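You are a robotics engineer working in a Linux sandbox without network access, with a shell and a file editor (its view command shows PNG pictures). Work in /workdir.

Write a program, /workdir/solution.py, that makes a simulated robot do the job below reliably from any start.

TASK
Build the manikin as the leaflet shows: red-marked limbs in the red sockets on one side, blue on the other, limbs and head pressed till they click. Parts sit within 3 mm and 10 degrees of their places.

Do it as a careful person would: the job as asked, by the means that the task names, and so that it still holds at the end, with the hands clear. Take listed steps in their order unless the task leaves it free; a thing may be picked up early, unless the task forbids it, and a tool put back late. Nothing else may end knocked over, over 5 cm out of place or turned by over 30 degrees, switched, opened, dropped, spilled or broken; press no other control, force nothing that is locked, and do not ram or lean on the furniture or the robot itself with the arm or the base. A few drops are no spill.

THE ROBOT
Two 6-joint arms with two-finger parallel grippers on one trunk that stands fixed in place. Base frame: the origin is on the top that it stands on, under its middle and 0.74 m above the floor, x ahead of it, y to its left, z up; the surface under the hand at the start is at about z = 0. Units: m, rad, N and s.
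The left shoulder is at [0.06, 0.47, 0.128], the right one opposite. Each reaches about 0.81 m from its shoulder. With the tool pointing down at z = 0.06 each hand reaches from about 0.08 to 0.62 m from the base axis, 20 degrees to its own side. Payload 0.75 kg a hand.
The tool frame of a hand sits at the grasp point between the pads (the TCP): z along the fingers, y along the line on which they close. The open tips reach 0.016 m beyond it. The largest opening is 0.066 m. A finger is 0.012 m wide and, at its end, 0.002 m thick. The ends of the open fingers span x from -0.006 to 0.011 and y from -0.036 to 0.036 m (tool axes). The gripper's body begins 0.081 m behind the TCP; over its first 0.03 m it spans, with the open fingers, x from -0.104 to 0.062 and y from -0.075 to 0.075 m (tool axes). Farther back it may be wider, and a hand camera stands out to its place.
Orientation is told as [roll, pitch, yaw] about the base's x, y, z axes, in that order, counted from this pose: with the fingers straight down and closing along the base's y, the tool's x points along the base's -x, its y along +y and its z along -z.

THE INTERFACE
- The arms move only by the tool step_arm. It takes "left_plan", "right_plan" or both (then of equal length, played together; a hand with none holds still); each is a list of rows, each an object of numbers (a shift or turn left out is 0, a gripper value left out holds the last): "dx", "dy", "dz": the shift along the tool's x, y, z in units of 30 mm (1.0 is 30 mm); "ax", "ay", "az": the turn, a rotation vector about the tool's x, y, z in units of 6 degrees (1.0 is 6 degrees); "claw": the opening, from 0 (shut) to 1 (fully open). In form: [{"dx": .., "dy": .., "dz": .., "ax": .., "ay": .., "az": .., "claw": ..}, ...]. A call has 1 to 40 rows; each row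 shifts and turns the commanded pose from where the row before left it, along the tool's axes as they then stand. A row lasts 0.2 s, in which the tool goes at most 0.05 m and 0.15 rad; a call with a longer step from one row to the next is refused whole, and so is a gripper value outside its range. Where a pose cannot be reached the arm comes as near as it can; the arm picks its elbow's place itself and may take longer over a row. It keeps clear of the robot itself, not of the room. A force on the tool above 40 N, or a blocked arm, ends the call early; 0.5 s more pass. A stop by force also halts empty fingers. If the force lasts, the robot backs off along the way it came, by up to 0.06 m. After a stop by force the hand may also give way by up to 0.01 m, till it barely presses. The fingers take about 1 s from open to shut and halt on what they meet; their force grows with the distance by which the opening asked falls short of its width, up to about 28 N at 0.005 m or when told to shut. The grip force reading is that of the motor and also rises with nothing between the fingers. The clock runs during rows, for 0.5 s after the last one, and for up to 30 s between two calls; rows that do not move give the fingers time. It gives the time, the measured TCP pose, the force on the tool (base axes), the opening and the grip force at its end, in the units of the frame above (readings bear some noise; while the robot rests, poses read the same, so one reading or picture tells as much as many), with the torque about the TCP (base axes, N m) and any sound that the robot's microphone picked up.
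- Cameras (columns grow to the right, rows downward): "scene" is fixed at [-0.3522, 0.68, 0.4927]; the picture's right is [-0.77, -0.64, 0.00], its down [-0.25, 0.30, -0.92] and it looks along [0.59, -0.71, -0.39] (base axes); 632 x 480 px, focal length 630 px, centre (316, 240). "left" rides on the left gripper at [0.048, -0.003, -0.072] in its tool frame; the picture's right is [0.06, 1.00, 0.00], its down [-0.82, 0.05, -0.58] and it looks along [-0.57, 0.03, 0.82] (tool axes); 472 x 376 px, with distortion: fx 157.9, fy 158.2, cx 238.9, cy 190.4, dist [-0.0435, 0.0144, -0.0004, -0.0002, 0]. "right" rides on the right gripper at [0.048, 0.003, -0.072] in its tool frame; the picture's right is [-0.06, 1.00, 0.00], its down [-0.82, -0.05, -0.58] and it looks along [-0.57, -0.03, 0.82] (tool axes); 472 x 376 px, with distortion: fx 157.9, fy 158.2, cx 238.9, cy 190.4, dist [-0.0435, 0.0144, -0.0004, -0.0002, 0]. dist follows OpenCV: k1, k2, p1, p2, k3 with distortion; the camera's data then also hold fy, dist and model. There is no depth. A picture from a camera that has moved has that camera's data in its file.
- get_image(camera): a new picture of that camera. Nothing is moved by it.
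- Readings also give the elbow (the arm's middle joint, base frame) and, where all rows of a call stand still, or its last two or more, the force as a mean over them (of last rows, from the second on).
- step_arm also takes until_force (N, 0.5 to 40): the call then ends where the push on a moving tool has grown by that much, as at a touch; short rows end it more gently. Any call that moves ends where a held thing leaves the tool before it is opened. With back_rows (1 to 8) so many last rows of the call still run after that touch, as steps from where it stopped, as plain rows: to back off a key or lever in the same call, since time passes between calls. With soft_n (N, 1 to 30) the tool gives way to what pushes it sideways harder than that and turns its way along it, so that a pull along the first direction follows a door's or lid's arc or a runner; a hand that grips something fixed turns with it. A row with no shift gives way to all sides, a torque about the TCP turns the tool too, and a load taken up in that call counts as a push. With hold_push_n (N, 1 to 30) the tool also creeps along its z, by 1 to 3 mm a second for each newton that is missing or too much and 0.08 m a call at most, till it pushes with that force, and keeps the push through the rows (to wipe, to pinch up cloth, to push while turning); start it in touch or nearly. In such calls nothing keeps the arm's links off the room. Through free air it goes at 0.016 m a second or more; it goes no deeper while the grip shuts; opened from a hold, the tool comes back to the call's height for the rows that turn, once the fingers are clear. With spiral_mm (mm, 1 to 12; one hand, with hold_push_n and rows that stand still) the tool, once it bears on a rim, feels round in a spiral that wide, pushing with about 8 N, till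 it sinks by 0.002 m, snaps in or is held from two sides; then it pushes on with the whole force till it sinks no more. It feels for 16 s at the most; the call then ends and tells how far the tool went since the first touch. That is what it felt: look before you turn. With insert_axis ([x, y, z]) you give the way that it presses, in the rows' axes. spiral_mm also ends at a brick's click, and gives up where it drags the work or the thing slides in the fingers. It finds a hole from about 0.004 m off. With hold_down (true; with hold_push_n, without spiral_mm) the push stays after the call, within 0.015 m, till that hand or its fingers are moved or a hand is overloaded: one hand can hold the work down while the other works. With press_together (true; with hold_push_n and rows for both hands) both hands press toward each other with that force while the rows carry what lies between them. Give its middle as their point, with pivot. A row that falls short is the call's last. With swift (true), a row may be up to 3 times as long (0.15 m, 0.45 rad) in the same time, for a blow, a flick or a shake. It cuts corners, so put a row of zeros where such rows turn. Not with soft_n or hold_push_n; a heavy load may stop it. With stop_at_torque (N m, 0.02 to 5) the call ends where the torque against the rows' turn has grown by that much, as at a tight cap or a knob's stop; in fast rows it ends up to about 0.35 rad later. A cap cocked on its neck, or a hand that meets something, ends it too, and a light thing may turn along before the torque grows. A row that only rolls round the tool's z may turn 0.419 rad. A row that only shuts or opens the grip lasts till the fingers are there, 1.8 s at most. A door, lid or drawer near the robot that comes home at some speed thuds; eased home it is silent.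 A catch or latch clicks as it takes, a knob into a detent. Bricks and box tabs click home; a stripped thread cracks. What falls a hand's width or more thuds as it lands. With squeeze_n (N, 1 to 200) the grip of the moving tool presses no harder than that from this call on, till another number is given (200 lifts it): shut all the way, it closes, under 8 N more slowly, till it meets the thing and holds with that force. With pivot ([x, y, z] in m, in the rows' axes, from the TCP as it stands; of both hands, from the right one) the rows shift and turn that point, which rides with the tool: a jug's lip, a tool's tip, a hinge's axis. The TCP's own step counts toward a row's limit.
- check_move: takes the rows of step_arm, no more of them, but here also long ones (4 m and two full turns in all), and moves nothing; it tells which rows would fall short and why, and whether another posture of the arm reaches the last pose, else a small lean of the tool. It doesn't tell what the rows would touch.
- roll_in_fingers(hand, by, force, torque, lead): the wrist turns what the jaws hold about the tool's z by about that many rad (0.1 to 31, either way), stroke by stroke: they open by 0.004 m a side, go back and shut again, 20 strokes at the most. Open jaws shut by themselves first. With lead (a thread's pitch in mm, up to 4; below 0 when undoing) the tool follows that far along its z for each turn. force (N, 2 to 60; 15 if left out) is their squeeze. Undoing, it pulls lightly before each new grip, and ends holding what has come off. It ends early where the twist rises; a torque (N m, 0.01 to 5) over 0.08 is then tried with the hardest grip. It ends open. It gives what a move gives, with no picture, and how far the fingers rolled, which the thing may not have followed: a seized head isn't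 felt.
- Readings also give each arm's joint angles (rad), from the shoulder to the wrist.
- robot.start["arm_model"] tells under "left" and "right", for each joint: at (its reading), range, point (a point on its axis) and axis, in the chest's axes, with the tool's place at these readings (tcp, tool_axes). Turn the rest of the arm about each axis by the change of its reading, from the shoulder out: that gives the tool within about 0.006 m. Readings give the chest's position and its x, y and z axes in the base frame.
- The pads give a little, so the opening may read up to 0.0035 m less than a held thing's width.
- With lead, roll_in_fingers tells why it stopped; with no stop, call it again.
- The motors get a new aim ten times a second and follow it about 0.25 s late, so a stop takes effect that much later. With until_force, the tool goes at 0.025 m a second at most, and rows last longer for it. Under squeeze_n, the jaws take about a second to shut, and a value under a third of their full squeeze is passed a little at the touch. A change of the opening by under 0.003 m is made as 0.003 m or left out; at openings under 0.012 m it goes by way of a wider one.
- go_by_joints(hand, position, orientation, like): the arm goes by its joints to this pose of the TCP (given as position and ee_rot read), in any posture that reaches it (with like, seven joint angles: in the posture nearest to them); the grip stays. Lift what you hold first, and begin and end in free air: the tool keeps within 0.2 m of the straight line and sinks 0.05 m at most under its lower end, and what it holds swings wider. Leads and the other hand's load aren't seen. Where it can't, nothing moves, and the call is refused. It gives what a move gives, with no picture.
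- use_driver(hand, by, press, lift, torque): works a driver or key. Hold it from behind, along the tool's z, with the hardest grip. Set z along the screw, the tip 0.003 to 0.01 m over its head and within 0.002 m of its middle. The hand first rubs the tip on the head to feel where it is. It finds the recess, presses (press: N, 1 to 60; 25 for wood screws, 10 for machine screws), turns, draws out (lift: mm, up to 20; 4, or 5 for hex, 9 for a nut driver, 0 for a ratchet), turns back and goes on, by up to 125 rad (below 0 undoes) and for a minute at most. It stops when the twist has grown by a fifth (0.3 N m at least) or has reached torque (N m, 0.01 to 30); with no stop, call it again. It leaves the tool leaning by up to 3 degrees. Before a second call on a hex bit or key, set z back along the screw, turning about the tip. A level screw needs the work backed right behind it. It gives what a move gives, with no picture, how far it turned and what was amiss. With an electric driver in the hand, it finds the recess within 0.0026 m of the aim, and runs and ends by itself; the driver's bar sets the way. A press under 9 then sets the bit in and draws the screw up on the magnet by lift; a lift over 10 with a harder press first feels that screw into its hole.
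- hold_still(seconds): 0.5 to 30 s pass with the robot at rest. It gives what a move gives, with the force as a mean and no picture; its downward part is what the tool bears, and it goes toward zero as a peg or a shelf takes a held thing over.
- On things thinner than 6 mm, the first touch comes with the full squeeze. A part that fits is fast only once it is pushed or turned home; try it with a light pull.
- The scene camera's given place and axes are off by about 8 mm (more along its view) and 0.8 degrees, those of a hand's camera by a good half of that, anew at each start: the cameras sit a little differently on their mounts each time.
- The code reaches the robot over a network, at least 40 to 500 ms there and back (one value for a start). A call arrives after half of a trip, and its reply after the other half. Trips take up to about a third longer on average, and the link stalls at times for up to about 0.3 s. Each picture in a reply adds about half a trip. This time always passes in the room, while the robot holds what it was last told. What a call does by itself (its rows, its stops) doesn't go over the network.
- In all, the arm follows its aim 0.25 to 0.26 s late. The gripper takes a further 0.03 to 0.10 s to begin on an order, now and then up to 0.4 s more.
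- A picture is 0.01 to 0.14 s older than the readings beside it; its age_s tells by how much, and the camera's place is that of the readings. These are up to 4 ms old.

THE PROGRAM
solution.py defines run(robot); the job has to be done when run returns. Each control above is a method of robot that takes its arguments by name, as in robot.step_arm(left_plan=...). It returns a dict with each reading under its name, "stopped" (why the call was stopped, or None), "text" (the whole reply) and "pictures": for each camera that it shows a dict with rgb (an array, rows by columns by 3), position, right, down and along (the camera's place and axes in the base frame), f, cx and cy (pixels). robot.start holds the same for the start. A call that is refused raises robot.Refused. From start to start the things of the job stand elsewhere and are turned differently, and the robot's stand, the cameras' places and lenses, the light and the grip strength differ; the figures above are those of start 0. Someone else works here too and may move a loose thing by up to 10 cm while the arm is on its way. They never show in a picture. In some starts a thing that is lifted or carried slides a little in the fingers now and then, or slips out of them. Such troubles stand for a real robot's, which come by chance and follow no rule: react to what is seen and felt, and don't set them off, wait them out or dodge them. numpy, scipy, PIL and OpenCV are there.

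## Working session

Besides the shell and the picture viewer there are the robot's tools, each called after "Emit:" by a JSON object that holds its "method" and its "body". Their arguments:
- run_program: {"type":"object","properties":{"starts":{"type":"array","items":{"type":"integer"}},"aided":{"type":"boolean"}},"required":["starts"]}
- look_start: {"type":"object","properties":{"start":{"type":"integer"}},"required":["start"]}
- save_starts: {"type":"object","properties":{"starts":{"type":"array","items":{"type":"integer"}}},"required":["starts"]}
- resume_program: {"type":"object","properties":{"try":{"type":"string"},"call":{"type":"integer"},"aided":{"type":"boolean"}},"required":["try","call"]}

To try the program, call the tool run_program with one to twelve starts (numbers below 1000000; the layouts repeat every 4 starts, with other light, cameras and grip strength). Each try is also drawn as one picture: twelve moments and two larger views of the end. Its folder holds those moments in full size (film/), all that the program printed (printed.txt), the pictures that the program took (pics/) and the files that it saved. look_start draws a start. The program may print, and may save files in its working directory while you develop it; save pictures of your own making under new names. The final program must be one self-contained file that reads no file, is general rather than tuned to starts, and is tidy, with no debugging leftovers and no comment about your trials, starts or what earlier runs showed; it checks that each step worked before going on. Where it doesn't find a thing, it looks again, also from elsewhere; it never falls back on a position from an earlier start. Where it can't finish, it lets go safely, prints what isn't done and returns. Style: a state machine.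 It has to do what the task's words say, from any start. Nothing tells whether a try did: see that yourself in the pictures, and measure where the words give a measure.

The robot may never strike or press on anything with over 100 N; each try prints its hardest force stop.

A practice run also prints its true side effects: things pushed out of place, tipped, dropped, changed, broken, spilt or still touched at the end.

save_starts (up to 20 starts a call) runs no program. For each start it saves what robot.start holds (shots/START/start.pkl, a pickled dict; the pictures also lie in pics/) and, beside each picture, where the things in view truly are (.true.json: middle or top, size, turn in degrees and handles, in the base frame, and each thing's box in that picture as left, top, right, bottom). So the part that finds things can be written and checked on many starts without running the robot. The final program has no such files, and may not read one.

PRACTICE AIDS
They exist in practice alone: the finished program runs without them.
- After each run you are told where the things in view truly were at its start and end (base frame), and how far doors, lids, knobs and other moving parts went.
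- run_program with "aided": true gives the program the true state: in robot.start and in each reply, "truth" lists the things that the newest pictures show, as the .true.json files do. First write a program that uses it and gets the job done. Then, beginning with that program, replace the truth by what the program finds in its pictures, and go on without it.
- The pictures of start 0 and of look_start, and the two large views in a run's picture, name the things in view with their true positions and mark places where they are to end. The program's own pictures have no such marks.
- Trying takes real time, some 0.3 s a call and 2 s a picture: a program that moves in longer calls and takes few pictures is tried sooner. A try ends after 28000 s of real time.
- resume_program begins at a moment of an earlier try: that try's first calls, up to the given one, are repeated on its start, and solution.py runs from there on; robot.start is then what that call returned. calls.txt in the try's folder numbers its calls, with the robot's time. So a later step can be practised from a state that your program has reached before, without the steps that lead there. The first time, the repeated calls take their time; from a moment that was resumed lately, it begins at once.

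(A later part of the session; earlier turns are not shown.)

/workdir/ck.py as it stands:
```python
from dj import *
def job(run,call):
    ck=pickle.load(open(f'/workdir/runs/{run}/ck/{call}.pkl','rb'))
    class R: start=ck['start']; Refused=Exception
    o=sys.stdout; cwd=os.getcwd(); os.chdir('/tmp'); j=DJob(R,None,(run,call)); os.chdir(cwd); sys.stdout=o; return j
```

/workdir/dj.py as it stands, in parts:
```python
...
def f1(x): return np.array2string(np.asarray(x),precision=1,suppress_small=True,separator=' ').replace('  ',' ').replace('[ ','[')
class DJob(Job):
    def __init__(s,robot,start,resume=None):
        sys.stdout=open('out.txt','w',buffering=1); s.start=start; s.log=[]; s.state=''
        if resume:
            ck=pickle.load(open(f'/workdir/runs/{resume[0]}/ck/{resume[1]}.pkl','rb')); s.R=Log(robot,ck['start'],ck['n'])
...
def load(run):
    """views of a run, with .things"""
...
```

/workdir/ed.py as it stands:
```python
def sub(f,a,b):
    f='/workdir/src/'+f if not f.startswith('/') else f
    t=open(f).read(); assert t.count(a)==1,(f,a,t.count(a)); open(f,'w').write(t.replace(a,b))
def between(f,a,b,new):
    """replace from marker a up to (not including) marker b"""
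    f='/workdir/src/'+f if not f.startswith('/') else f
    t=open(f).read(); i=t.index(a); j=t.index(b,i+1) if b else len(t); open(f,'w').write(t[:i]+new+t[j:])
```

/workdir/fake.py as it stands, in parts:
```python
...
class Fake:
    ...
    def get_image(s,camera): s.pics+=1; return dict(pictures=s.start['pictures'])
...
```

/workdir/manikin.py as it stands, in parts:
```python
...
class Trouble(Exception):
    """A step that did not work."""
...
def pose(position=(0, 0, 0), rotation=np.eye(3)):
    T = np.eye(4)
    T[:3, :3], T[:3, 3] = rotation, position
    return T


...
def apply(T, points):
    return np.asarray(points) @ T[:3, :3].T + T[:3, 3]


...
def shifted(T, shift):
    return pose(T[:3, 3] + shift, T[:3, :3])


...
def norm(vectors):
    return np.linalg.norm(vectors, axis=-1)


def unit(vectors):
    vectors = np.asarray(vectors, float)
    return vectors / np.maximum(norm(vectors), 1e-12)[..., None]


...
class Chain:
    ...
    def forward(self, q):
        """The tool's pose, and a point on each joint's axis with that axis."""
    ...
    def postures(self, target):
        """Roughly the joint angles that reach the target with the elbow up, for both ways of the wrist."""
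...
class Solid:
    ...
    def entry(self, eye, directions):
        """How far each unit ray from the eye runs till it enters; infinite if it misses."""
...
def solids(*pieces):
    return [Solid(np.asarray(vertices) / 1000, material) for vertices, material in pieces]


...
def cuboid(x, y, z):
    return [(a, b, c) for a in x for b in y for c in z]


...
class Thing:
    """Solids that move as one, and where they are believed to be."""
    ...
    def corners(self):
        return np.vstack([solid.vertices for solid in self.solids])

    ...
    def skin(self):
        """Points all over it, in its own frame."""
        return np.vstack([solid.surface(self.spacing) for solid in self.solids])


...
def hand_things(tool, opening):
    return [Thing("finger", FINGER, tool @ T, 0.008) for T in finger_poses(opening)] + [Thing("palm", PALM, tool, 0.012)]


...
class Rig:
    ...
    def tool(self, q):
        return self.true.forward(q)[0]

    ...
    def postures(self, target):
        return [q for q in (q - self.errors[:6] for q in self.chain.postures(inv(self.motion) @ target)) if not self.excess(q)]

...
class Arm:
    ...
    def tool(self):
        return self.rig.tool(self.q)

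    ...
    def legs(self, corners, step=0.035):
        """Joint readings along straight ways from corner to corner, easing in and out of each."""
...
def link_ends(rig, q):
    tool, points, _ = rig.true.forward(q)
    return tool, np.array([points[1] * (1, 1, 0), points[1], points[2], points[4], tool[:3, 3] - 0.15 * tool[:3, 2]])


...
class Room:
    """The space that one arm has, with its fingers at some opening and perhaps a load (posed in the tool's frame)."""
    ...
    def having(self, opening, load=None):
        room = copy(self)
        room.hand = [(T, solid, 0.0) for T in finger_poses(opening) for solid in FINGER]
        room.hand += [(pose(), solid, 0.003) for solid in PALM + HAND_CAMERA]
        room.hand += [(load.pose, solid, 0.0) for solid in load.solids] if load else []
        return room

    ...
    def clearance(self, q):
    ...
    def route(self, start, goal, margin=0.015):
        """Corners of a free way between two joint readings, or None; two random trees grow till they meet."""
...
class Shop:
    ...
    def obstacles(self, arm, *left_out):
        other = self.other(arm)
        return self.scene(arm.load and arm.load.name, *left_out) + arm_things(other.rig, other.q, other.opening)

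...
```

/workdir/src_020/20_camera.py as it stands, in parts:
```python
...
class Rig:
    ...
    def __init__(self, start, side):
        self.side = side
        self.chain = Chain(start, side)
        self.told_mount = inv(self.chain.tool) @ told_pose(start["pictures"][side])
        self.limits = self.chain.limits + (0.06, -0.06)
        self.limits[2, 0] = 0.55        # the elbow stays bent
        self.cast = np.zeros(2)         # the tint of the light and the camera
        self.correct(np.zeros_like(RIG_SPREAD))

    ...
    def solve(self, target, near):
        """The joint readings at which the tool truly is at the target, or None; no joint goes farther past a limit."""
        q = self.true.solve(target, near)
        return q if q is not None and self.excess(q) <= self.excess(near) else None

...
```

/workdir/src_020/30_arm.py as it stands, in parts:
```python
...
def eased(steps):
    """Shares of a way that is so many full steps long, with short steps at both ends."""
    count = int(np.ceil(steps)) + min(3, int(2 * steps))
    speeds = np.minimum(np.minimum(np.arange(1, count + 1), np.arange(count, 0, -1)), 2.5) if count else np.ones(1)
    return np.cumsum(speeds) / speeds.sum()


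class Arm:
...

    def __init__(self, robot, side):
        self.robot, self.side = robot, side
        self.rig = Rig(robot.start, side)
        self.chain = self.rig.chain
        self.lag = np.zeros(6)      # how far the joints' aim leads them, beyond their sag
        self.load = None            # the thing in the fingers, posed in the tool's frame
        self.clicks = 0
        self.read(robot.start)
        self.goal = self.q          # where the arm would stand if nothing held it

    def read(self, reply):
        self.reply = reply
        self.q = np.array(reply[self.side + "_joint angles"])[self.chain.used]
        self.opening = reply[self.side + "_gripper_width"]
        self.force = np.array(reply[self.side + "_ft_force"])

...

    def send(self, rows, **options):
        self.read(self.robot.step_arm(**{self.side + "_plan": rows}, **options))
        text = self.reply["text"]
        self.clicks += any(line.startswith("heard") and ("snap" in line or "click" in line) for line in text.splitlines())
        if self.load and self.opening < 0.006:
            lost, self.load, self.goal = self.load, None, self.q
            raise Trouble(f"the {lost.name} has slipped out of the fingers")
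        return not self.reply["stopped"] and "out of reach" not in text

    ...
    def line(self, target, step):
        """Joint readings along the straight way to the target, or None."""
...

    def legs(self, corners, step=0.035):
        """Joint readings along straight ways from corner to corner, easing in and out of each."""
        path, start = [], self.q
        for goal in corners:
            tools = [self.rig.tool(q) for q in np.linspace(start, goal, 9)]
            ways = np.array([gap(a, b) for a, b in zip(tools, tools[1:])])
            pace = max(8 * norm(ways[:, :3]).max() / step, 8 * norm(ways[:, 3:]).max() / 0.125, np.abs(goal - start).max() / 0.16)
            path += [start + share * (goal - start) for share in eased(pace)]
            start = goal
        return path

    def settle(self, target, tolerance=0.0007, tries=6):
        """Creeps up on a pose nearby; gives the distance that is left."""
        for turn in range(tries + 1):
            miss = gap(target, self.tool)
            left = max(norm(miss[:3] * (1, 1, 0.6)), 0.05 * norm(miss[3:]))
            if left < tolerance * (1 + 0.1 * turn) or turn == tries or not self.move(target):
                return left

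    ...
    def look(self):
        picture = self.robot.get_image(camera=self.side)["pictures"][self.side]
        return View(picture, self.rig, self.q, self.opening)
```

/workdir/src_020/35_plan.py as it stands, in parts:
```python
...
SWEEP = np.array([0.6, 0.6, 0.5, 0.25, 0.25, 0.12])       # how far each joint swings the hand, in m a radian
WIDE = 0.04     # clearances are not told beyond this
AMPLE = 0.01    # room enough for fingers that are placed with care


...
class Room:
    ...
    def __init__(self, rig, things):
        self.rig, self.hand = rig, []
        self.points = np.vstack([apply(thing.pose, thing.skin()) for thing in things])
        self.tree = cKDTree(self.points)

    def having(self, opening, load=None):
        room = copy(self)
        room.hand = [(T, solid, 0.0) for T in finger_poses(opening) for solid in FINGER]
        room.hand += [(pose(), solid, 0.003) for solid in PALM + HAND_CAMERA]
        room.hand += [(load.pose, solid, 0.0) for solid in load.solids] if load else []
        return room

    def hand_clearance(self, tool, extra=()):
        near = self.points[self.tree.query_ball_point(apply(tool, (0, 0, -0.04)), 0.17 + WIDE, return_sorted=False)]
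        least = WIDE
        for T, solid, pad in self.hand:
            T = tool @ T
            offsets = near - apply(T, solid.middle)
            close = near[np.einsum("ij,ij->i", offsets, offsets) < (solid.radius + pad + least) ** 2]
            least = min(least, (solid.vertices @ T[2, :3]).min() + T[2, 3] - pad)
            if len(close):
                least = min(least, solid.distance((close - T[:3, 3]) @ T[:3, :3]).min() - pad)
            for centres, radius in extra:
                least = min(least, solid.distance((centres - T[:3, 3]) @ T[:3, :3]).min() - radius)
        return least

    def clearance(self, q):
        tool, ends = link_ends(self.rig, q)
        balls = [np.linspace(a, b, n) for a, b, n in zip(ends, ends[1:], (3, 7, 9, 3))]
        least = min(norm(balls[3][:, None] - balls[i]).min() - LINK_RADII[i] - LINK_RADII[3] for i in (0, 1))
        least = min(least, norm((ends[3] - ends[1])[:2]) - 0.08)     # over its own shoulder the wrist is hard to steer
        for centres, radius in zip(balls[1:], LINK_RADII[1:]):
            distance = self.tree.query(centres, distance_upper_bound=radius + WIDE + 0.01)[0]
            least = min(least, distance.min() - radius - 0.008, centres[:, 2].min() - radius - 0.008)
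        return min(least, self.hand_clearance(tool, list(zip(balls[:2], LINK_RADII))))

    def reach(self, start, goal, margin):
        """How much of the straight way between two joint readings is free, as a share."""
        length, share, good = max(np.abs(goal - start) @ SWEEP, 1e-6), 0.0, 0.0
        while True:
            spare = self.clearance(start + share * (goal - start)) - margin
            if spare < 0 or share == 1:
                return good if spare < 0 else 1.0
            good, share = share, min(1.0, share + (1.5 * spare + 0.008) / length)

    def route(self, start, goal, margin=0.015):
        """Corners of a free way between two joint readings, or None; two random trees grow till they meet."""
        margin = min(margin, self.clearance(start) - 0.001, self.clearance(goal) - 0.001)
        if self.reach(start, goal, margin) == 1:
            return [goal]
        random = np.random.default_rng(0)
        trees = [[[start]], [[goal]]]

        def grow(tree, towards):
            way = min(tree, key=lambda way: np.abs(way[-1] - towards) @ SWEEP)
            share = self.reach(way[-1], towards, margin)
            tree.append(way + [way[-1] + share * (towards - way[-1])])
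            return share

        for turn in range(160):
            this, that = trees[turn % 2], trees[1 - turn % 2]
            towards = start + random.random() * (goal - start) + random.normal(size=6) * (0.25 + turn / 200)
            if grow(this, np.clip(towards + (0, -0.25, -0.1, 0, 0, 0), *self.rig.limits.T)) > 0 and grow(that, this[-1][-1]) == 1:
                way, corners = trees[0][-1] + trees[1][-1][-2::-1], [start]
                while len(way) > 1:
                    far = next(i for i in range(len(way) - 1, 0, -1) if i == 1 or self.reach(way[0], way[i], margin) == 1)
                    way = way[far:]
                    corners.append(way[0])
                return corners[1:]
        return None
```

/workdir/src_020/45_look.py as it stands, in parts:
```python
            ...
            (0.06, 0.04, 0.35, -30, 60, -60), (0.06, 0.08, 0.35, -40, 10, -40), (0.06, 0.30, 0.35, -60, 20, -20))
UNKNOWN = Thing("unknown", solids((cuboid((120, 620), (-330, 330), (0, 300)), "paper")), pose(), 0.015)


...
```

View /workdir/v/m.png

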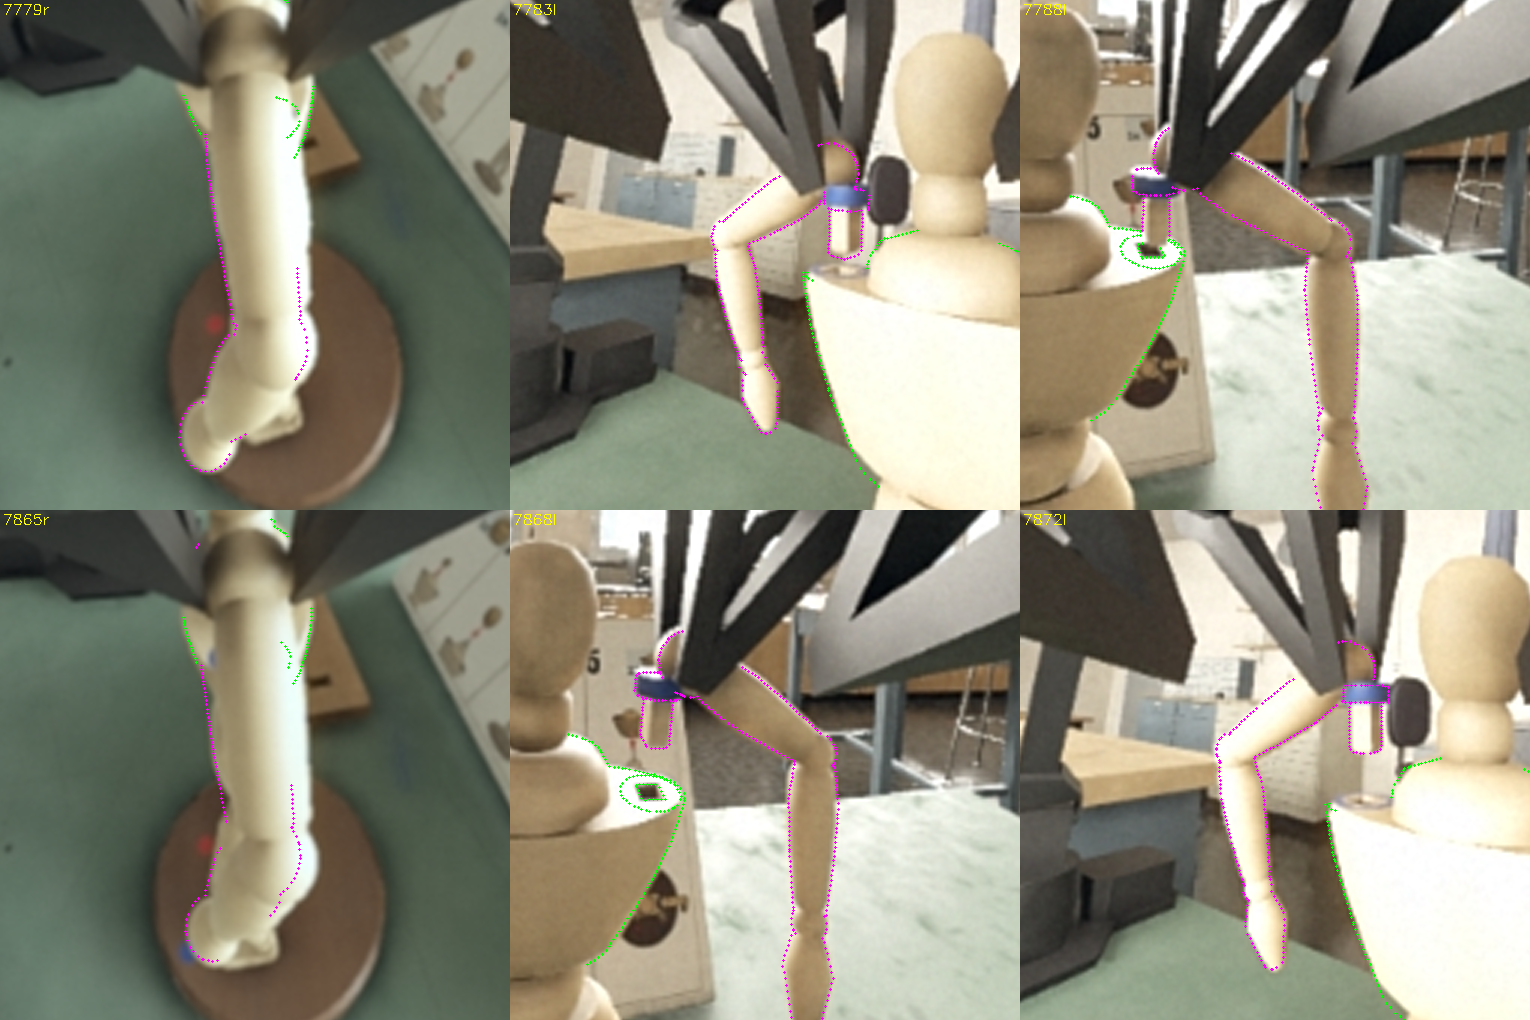

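```bash
cd /workdir && export OMP_NUM_THREADS=1 && ls runs/020_start7/ck | sort -n | tr '\n' ' ' | tail -c 200; python - <<'E'
from ck import *
j=job('020_start7',249); a=j.arms[1]; l=j.arms[0]
print(j.first,a.tool[:3,3],l.tool[:3,3],a.q,j.way.postures[0])
a.opening=.0356; l.q=l.rig.postures(pose((0.32, 0.47, 0.35), aim(-10*DEG, 35 * DEG)))[0]
room=j.room(a); c=room.route(a.q,j.way.postures[0]); print(len(c))
st=Room(a.rig,[j.things['stand'],j.things['red leg']]).having(.0356)
for q in a.legs(c)[::2]: print(f1(a.rig.tool(q)[:3,3]*1e3),'%.0f %.0f'%(room.clearance(q)*1e3,st.clearance(q)*1e3),end=' | ')
E
tail -c 600 runs/020_start7/printed.txt; ls runs/020_start7
```

```text
0.pkl 77.pkl 87.pkl 93.pkl 95.pkl 103.pkl 117.pkl 131.pkl 146.pkl 155.pkl 176.pkl 193.pkl 209.pkl 218.pkl 240.pkl 244.pkl 247.pkl 249.pkl 259.pkl 265.pkl 266.pkl reach [ 0.27 -0.    0.11] [0.3  0.09 0.08] [ 0.95  0.26  2.15 -0.76 -0.69  0.44] [ 1.41  0.59  1.38 -0.7   1.87  2.09]
1
[274.8 -3. 105.2] -17 13 | [287.8  1.8 83.9] -16 2 | [300.8  2.  64.5] -7 3 | [311.7 -2.7 50. ] 4 8 | [319.7 -11.4 41. ] 2 2 | [324. -23.3 37.6] -0 -0 | [324.1 -37.6 39.7] 1 1 | [319.4 -53.3 47.3] -3 -3 | [309.6 -69.5 60. ] -5 -5 | [294.4 -85.3 77.2] 1 1 | [273.8 -99.9 98.4] 7 7 | [250.8 -111.3 120.5] 18 20 | calls.txt
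ck
film
film.png
log.pkl
out.txt
pics
printed.txt
solution.py
```

```bash
cd /workdir && export OMP_NUM_THREADS=1 && python - <<'E'
from ck import *
j=job('020_start7',249); a=j.arms[1]; l=j.arms[0]
l.q=l.rig.postures(pose((0.32, 0.47, 0.35), aim(-10*DEG, 35 * DEG)))[0]
print(a.tool.round(2)); tool,ends=link_ends(a.rig,a.q); print(ends)
for t in j.obstacles(a): print(t.name,'%.0f'%(1e3*Room(a.rig,[t]).having(.0356).clearance(a.q)),end=' | ')
E
grep -n "reach red leg\|carry red leg\|align red leg" runs/020_start7/out.txt | head -4; sed -n 40,62p runs/020_start7/out.txt | cut -c1-170
```

```text
[[ 0.05 -0.99  0.11  0.27]
 [-0.34  0.09  0.94 -0.  ]
 [-0.94 -0.08 -0.33  0.11]
 [ 0.    0.    0.    1.  ]]
[[ 0.06 -0.47  0.  ]
 [ 0.06 -0.47  0.13]
 [ 0.14 -0.35  0.4 ]
 [ 0.25 -0.19  0.18]
 [ 0.26 -0.15  0.16]]
stand 11 | leaflet 40 | red holder 40 | blue holder 30 | blue leg -17 | pelvis 40 | waist 40 | chest 40 | neck 40 | head 40 | red arm 40 | blue arm 23 | trunk 40 | red leg 19 | finger 40 | finger 40 | palm 40 | camera 40 | arm 40 | 12:#77 reach red leg t135 real163 w65.9 right h170 t68 c10 q[0.9 0.8 1.  1.4 1. -1.7]
24:#93 carry red leg t182 real189 w16.9 
26:#95 align red leg t196 real200 w16.9 
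100:#146 align red leg t305 real308 w16.9 
      #107 t232 r  F [0.8, 0.9, 1.4] w 0.0169 stops so far: 3, the hardest at 40 N stopped in row 4 (right hand): the force on the tool passed its limit at 40 N (the read
    settle 2 [-3.9 11.9 63.3 7.7 -3.4 1.4]
   fit red leg 108,109 0.44/263 [-0.4 -1. -0.8 -1.  0.7 -0.8] vs truth [-2.7 -1.8 0.1] yaw 1 tilt 7.2/8
   fit stand 108,109 0.25/398 [-1.5 -0.5 -0.9 -0. -0.  0. ] vs truth [-4.4 -2.7 0. ] yaw -1 tilt 0.0/0
      #110 t236 r  F [-9.1, -12.7, 34.8] w 0.0169 stops so far: 3, the hardest at 40 N
      #111 t238 r  F [1.6, 0.6, 2.0] w 0.0169 stops so far: 4, the hardest at 40 N stopped in row 6 (right hand): the force on the tool passed its limit at 40 N (the read
    settle 2 [-2.2 12.4 63.2 7.7 -3.4 1.2]
   fit red leg 112,113 0.42/268 [-0.3 0.8 0.8 0.4 -0. -0. ] vs truth [-3. -1.6 0.3] yaw 2 tilt 8.7/10
   fit stand 112,113 0.25/405 [-0.1 -0.2 -0.1 0.  0.  0.1] vs truth [-4.5 -2.9 -0. ] yaw -1 tilt 0.0/0
      #114 t241 r  F [-10.2, -13.8, 33.9] w 0.0169 stops so far: 4, the hardest at 40 N
      #115 t243 r  F [-0.8, 1.3, 1.8] w 0.0169 stops so far: 5, the hardest at 41 N stopped in row 5 (right hand): the force on the tool passed its limit at 41 N (the rea
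    settle 2 [-2.5 13.2 65.5 8.1 -3.4 1.4]
      #116 t248 r  F [0.4, 0.6, 0.8] w 0.0169 stops so far: 6, the hardest at 41 N stopped in row 22 (right hand): the force on the tool passed its limit at 40 N (the rea
    move #116 r [-2.1 13.1 68.9 8.6 -3.4 1.1] F [0.4 0.6 0.8] w16.9 FAILED
      #117 t252 r  F [-3.5, -5.4, 26.4] w 0.0169 stops so far: 6, the hardest at 41 N
    move #117 r [-2.7 13.3 58.7 7.7 -3.  1.4] F [-3.5 -5.4 26.4] w16.9 
#117 insert red leg t252 real261 w16.9 off [-22.9 -0.8 80.6  2.5  7.9  1.4]
      #118 t253 r  F [-6.2, -9.3, 29.0] w 0.0169 stops so far: 6, the hardest at 41 N
      #119 t255 r  F [0.4, 0.1, 1.3] w 0.0169 stops so far: 7, the hardest at 46 N stopped in row 6 (right hand): the force on the tool passed its limit at 46 N (the read
    settle 2 [-2.2 13.1 61.6 7.8 -3.1 1.2]
      #120 t258 r  F [-8.0, -10.3, 29.5] w 0.0169 stops so far: 7, the hardest at 46 N
      #121 t260 r  F [0.3, 1.4, 1.0] w 0.0169 stops so far: 8, the hardest at 46 N stopped in row 4 (right hand): the force on the tool passed its limit at 40 N (the read
    settle 2 [-0.8 13. 64.9 8. -3.1 1. ]
```

```bash
cd /workdir && cat > e1.py <<'E'
from ed import *
# ---- arm
sub('30_arm.py','''    def __init__(self, robot, side):
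        self.robot, self.side = robot, side''','''    def __init__(self, robot, side, sounds):
        self.robot, self.side, self.sounds = robot, side, sounds''')
sub('30_arm.py','''        self.clicks = 0
''','')
between('30_arm.py','    def send(self','        if self.load and self.opening','''    def call(self, control, **arguments):
        try:
            reply = control(**arguments)
        except self.robot.Refused as refusal:
            raise Trouble(f"the {self.side} arm refuses: {refusal}")
        self.sounds += [line for line in reply["text"].splitlines() if line.startswith("heard")]
        return reply

    def send(self, rows, **options):
        """Plays rows; tells whether all of them were played."""
        self.read(self.call(self.robot.step_arm, **{self.side + "_plan": rows}, **options))
''')
sub('30_arm.py','"out of reach" not in text','"out of reach" not in self.reply["text"]')
between('30_arm.py','    def legs(self','    def settle(','''    def legs(self, corners, step):
        """Joint readings along straight ways from corner to corner, easing in and out of each."""
        path = []
        for start, goal in zip(corners, corners[1:]):
            tools = [self.rig.tool(q) for q in np.linspace(start, goal, 9)]
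            ways = np.array([gap(a, b) for a, b in zip(tools, tools[1:])])
            pace = max(8 * norm(ways[:, :3]).max() / step, 8 * norm(ways[:, 3:]).max() / 0.12, np.abs(goal - start).max() / 0.16)
            path += [start + share * (goal - start) for share in eased(pace) if pace]
        return path

''')
sub('30_arm.py','self.robot.get_image(camera=self.side)["pictures"]','self.call(self.robot.get_image, camera=self.side)["pictures"]')
sub('20_camera.py','self.limits[2, 0] = 0.55 ','self.limits[2, 0] = 0.45 ')
# ---- room
sub('35_plan.py','''AMPLE = 0.01    # room enough for fingers that are placed with care
''','''ROOMY = 0.015   # room enough for an arm on its way
AMPLE = 0.01    # room enough for fingers that are placed with care
''')
sub('35_plan.py','''        room.hand += [(load.pose, solid, 0.0) for solid in load.solids] if load else []
''','''        room.hand += [(load.pose, solid, 0.0) for solid in load.solids] if load else []
        room.fingers = np.vstack([apply(finger.pose, finger.skin()) for finger in hand_things(pose(), opening)[:2]])
''')
sub('35_plan.py','''            least = min(least, (solid.vertices @ T[2, :3]).min() + T[2, 3] - pad)
''','''            height = (solid.vertices @ T[2, :3]).min() + T[2, 3] - pad
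            least = min(least, 4 * height, height + 0.006)      # the table is where it is thought to be
''')
sub('35_plan.py','''        return min(least, self.hand_clearance(''','''        if norm(tool[:3, 3]) < 0.22:        # the robot refuses to bring its fingers near its trunk, as it reckons them
            least = min(least, 2 * (norm(apply(self.rig.chain.forward(q)[0], self.fingers)[:, :2]).min() - 0.064))
        return min(least, self.hand_clearance(''')
between('35_plan.py','    def reach(self','        random = np.random','''    def porch(self, q):
        """The joint readings with the most room that a short straight way from these leads to, without getting tighter."""
        tool, here = self.rig.tool(q), self.clearance(q)
        back, best = -tool[:3, 2], (here, q)
        for direction in unit([UP, back, UP + back, back * (1, 1, 0)]) if here < ROOMY else []:
            step = q
            for distance in np.arange(0.01, 0.085, 0.01):
                step = self.rig.solve(shifted(tool, distance * direction), step)
                room = -1 if step is None else self.clearance(step)
                if room < here - 0.001:
                    break
                best = max(best, (min(room, ROOMY + 0.004) - 0.02 * distance, step), key=lambda entry: entry[0])
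        return best[1]

    def reach(self, start, goal, margin):
        """How much of the straight way between two joint readings keeps the margin, as a share."""
        length, share, good = max(np.abs(goal - start) @ SWEEP, 1e-6), 0.0, 0.0
        while True:
            q = start + share * (goal - start)
            spare = self.clearance(q) - margin(q)
            if spare < 0 or share == 1:
                return good if spare < 0 else 1.0
            good, share = share, min(1.0, share + (1.5 * spare + 0.008) / length)

    def route(self, start, goal):
        """Corners of a free way between two joint readings, or None; two random trees grow till they meet."""
        ends = [(q, self.clearance(q) - 0.001) for q in (start, goal)]

        def margin(q):
            return min(ROOMY, *(least + 0.05 * np.abs(q - end) @ SWEEP for end, least in ends))

        if self.reach(start, goal, margin) == 1:
            return [start, goal]
''')
sub('35_plan.py','return corners[1:]','return corners')
sub('35_plan.py','for turn in range(160):','for turn in range(240):')
sub('35_plan.py','(0.25 + turn / 200)','(0.25 + turn / 300)')
E
python e1.py && cat > src/40_grasp.py <<'E'


# ---------------------------------------------------------------- choosing a grasp

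# Ways to hold a part, in millimetres and degrees: a point between the pads, the part's width there, how far up the pads
# that point lies, the fingers' headings and tilts about an axis of the part, and what clearance it is worth to avoid them.
Hold = namedtuple("Hold", "point width depth headings tilts cost axis", defaults=(0, UP))
Grasp = namedtuple("Grasp", "tool width cost")      # the tool's pose in the part's frame, and the width between the pads
Way = namedtuple("Way", "merit postures")


class Part:
    """How a part is taken and where it goes, in millimetres and degrees."""

    def __init__(self, host, place, rise, holds, push, firm=16, give=9, clicks=False, holder=None, round_=False):
        self.host, self.place = host, pose(np.array(place) / 1000)      # the place is in the host's frame
        self.rise = rise / 1000         # how far above its place it is just free
        self.holds = holds
        self.push = push                # a point to push on, how far the fingers reach over it, and their tilts
        self.firm = firm                # how many newtons it can be pressed with while it is held
        self.give = give / 1000         # how far the arm may be held back before the part counts as blocked
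        self.clicks, self.holder = clicks, holder
        self.turns = [pose(rotation=rot(UP * a * DEG)) for a in (range(0, 360, 15) if round_ else [0])]

    def grasps(self):
        for point, width, depth, headings, tilts, cost, axis in self.holds:
            for heading, tilt in product(headings, tilts):
                R = rot(np.cross(UP, unit(axis))) @ aim(heading * DEG, tilt * DEG)
                yield Grasp(pose((point - R @ (4, 0, depth)) / 1000, R), width / 1000, cost / 1000)

    def pushes(self):
        """Tool poses, in the part's frame, at which the underside of the shut fingers lies on it."""
        point, over, tilts = self.push
        for heading, tilt in product(AROUND, tilts):
            R = aim(heading * DEG, tilt * DEG)
            yield pose((point - R @ (10 + 0.19 * over, 0, 16 - over)) / 1000, R)


AROUND = range(0, 360, 10)
IN_BEND = [*range(74, 135, 10), *range(254, 315, 10)]       # across its bend the pads would swing the blue leg round
BLUE_KNEE = Hold((-4.3, -6.4, 74.5), 18, 9, IN_BEND, (45, 52, 60, 68), axis=(-15, 7, 113))
ON_FOOT = ((0, -9, 8.7), 0, (30, 40, 50, 60))
PARTS = {       # in the order of the leaflet
    "red leg": Part("stand", (-19.4, -4.5, 19.5), 12, [Hold((0.4, 2.9, 72), 18, 10, AROUND, (52, 60, 68, 76))],
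                    ON_FOOT, firm=22, clicks=True, holder="red holder"),
    "blue leg": Part("stand", (34.1, -12.6, 19.5), 12, [BLUE_KNEE, BLUE_KNEE._replace(headings=AROUND, cost=4)],
                     ON_FOOT, firm=22, clicks=True, holder="blue holder"),
    "pelvis": Part("stand", (0, 0, 160.5), 136.5, [Hold((0, 0, 15), 39, 7, (0, 180), range(42, 62, 3))],
                   ((14, 0, 32), 0, (40, 60))),
    "waist": Part("stand", (0, 0, 193), 104, [Hold((0, 0, 11), 34, 9, [0], (35, 42, 50))],
                  ((11, 0, 18), 0, (40, 60)), round_=True),
    "chest": Part("stand", (0, 0, 211), 86, [Hold((0, 0, 38), 42, 6, (0, 180), range(15, 65, 2))],
                  ((11, 0, 57), 0, (40, 60))),
    "neck": Part("stand", (0, 0, 269), 28, [Hold((0, 0, 10), 20, 10, [0], (20, 28, 36))],
                 ((8, 0, 15), 0, (40, 60)), round_=True),
    "head": Part("stand", (0, 0, 284), 13, [Hold((0, 0, 23), 33, 7, [0], (20, 30, 40, 50))],
                 ((0, 0, 40), 12, [79]), firm=4, clicks=True, round_=True),
    "blue arm": Part("chest", (33.1, 0, 43), 14.5, [Hold((8.5, -1.7, 11), 19, 9, range(160, 201, 5), range(20, 71, 10))],
                     ((8.5, -1.7, 19.1), 7, [79]), firm=10, give=6, clicks=True, holder="blue holder"),
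    "red arm": Part("chest", (-33.1, 0, 43), 14.5, [Hold((-2, -0.8, 11), 19, 9, range(-20, 21, 5), range(70, 101, 5))],
                    ((-2, -0.8, 19.3), 7, [79]), give=6, clicks=True, holder="red holder"),
}
STOWED = {"red leg": pose((0.045, 0, 0.02)), "blue leg": pose((-0.045, 0, 0.02), rot((0, -0.04, 0))),       # in their holders
          "red arm": pose((-0.04, 0, 0.105), rot((0, -0.02, 0))), "blue arm": pose((0.04, 0, 0.105), rot((0, 0.02, 0)))}
PLAY = 0.018        # how much wider than a part the fingers come at it
SLACK = 0.005       # how much wider than a part the fingers leave it
BACK = pose((0, 0, -0.045))
NO_WAY = Way(-1.0, None)


def clear_way(stops, enough):
    """The better way through (room, tool pose) stops, if all are clear and its merit is enough.

    The merit is the least clearance, less something for joints that are near a limit or a dead point.
    """
    best, rig = NO_WAY, stops[0][0].rig
    options = [rig.postures(tool) for _, tool in stops]
    for q in sorted(options[0], key=lambda q: abs(q[3])) if all(options) else []:
        way = [q]
        for choices in options[1:]:
            way.append(min(choices, key=lambda q: np.abs(q - way[-1]).max()))
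        way = np.array(way)
        bend, leeway = np.abs(way[:, 4]).min(), np.minimum(way - rig.limits[:, 0], rig.limits[:, 1] - way).min()
        if bend < 0.15 or np.abs(np.diff(way, axis=0)).max() > 0.8:
            continue
        cost = 0.0002 * abs(q[3]) + 0.003 * max(0.0, 0.7 - bend) + 0.02 * max(0.0, 0.2 - leeway)
        least, needed = AMPLE, max(0.0, enough + cost, best.merit + cost)
        for (room, _), q in zip(stops, way):
            least = min(least, room.clearance(q)) if least > needed else least
        if least > needed:
            best = Way(least - cost, way)
    return best


def best_way(options, enough=-1.0):
    """Of several (label, stops), the label and the way with the most merit."""
    best = None, NO_WAY
    for label, stops in options:
        way = clear_way(stops, max(enough, best[1].merit))
        best = (label, way) if way.merit > best[1].merit else best
    return best


def picking(room, tool, width):
    """Stops of taking a part, in a room without that part."""
    around, holding = room.having(width + PLAY), room.having(width)
    return [(around, tool @ BACK), (around, between(tool, tool @ BACK, 0.5)), (around, tool), (holding, shifted(tool, UP * 0.035))]


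def placing(room, tool, width, rise):
    """Stops of lowering a part to its place and leaving it, in a room without that part."""
    around, holding = room.having(width + SLACK), room.having(width)
    return ([(holding, shifted(tool, UP * height)) for height in np.linspace(rise + 0.015, 0.005, int(rise / 0.03) + 2)]
            + [(around, between(tool, tool @ BACK, share)) for share in (0, 0.5, 1)])
E
cat > e2.py <<'E'
from ed import *
sub('35_plan.py','''        room.fingers = np.vstack([apply(finger.pose, finger.skin()) for finger in hand_things(pose(), opening)[:2]])
''','''        room.opening = opening
''')
sub('35_plan.py','''            least = min(least, 2 * (norm(apply(self.rig.chain.forward(q)[0], self.fingers)[:, :2]).min() - 0.064))
''','''            for finger in hand_things(self.rig.chain.forward(q)[0], self.opening)[:2]:
                least = min(least, 2 * (norm(apply(finger.pose, finger.skin())[:, :2]).min() - 0.064))
''')
sub('35_plan.py','self.rig, self.hand = rig, []','self.rig, self.hand, self.opening = rig, [], 0.0')
sub('45_look.py','''UNKNOWN = Thing("unknown", solids((cuboid((120, 620), (-330, 330), (0, 300)), "paper")), pose(), 0.015)
''','''ASIDE = (0.36, 0.49, 0.35, -100, 10, 0)
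UNKNOWN = Thing("unknown", solids((cuboid((120, 620), (-330, 330), (0, 300)), "paper")), pose(), 0.015)


def outlook(rig, x, y, z, heading, tilt, spin):
    mirror = 1 if rig.side == "left" else -1
    return pose((x, mirror * y, z), aim(mirror * heading * DEG, tilt * DEG) @ rot(UP * mirror * spin * DEG))
''')
E
python e2.py
```

```text
(no output)
```

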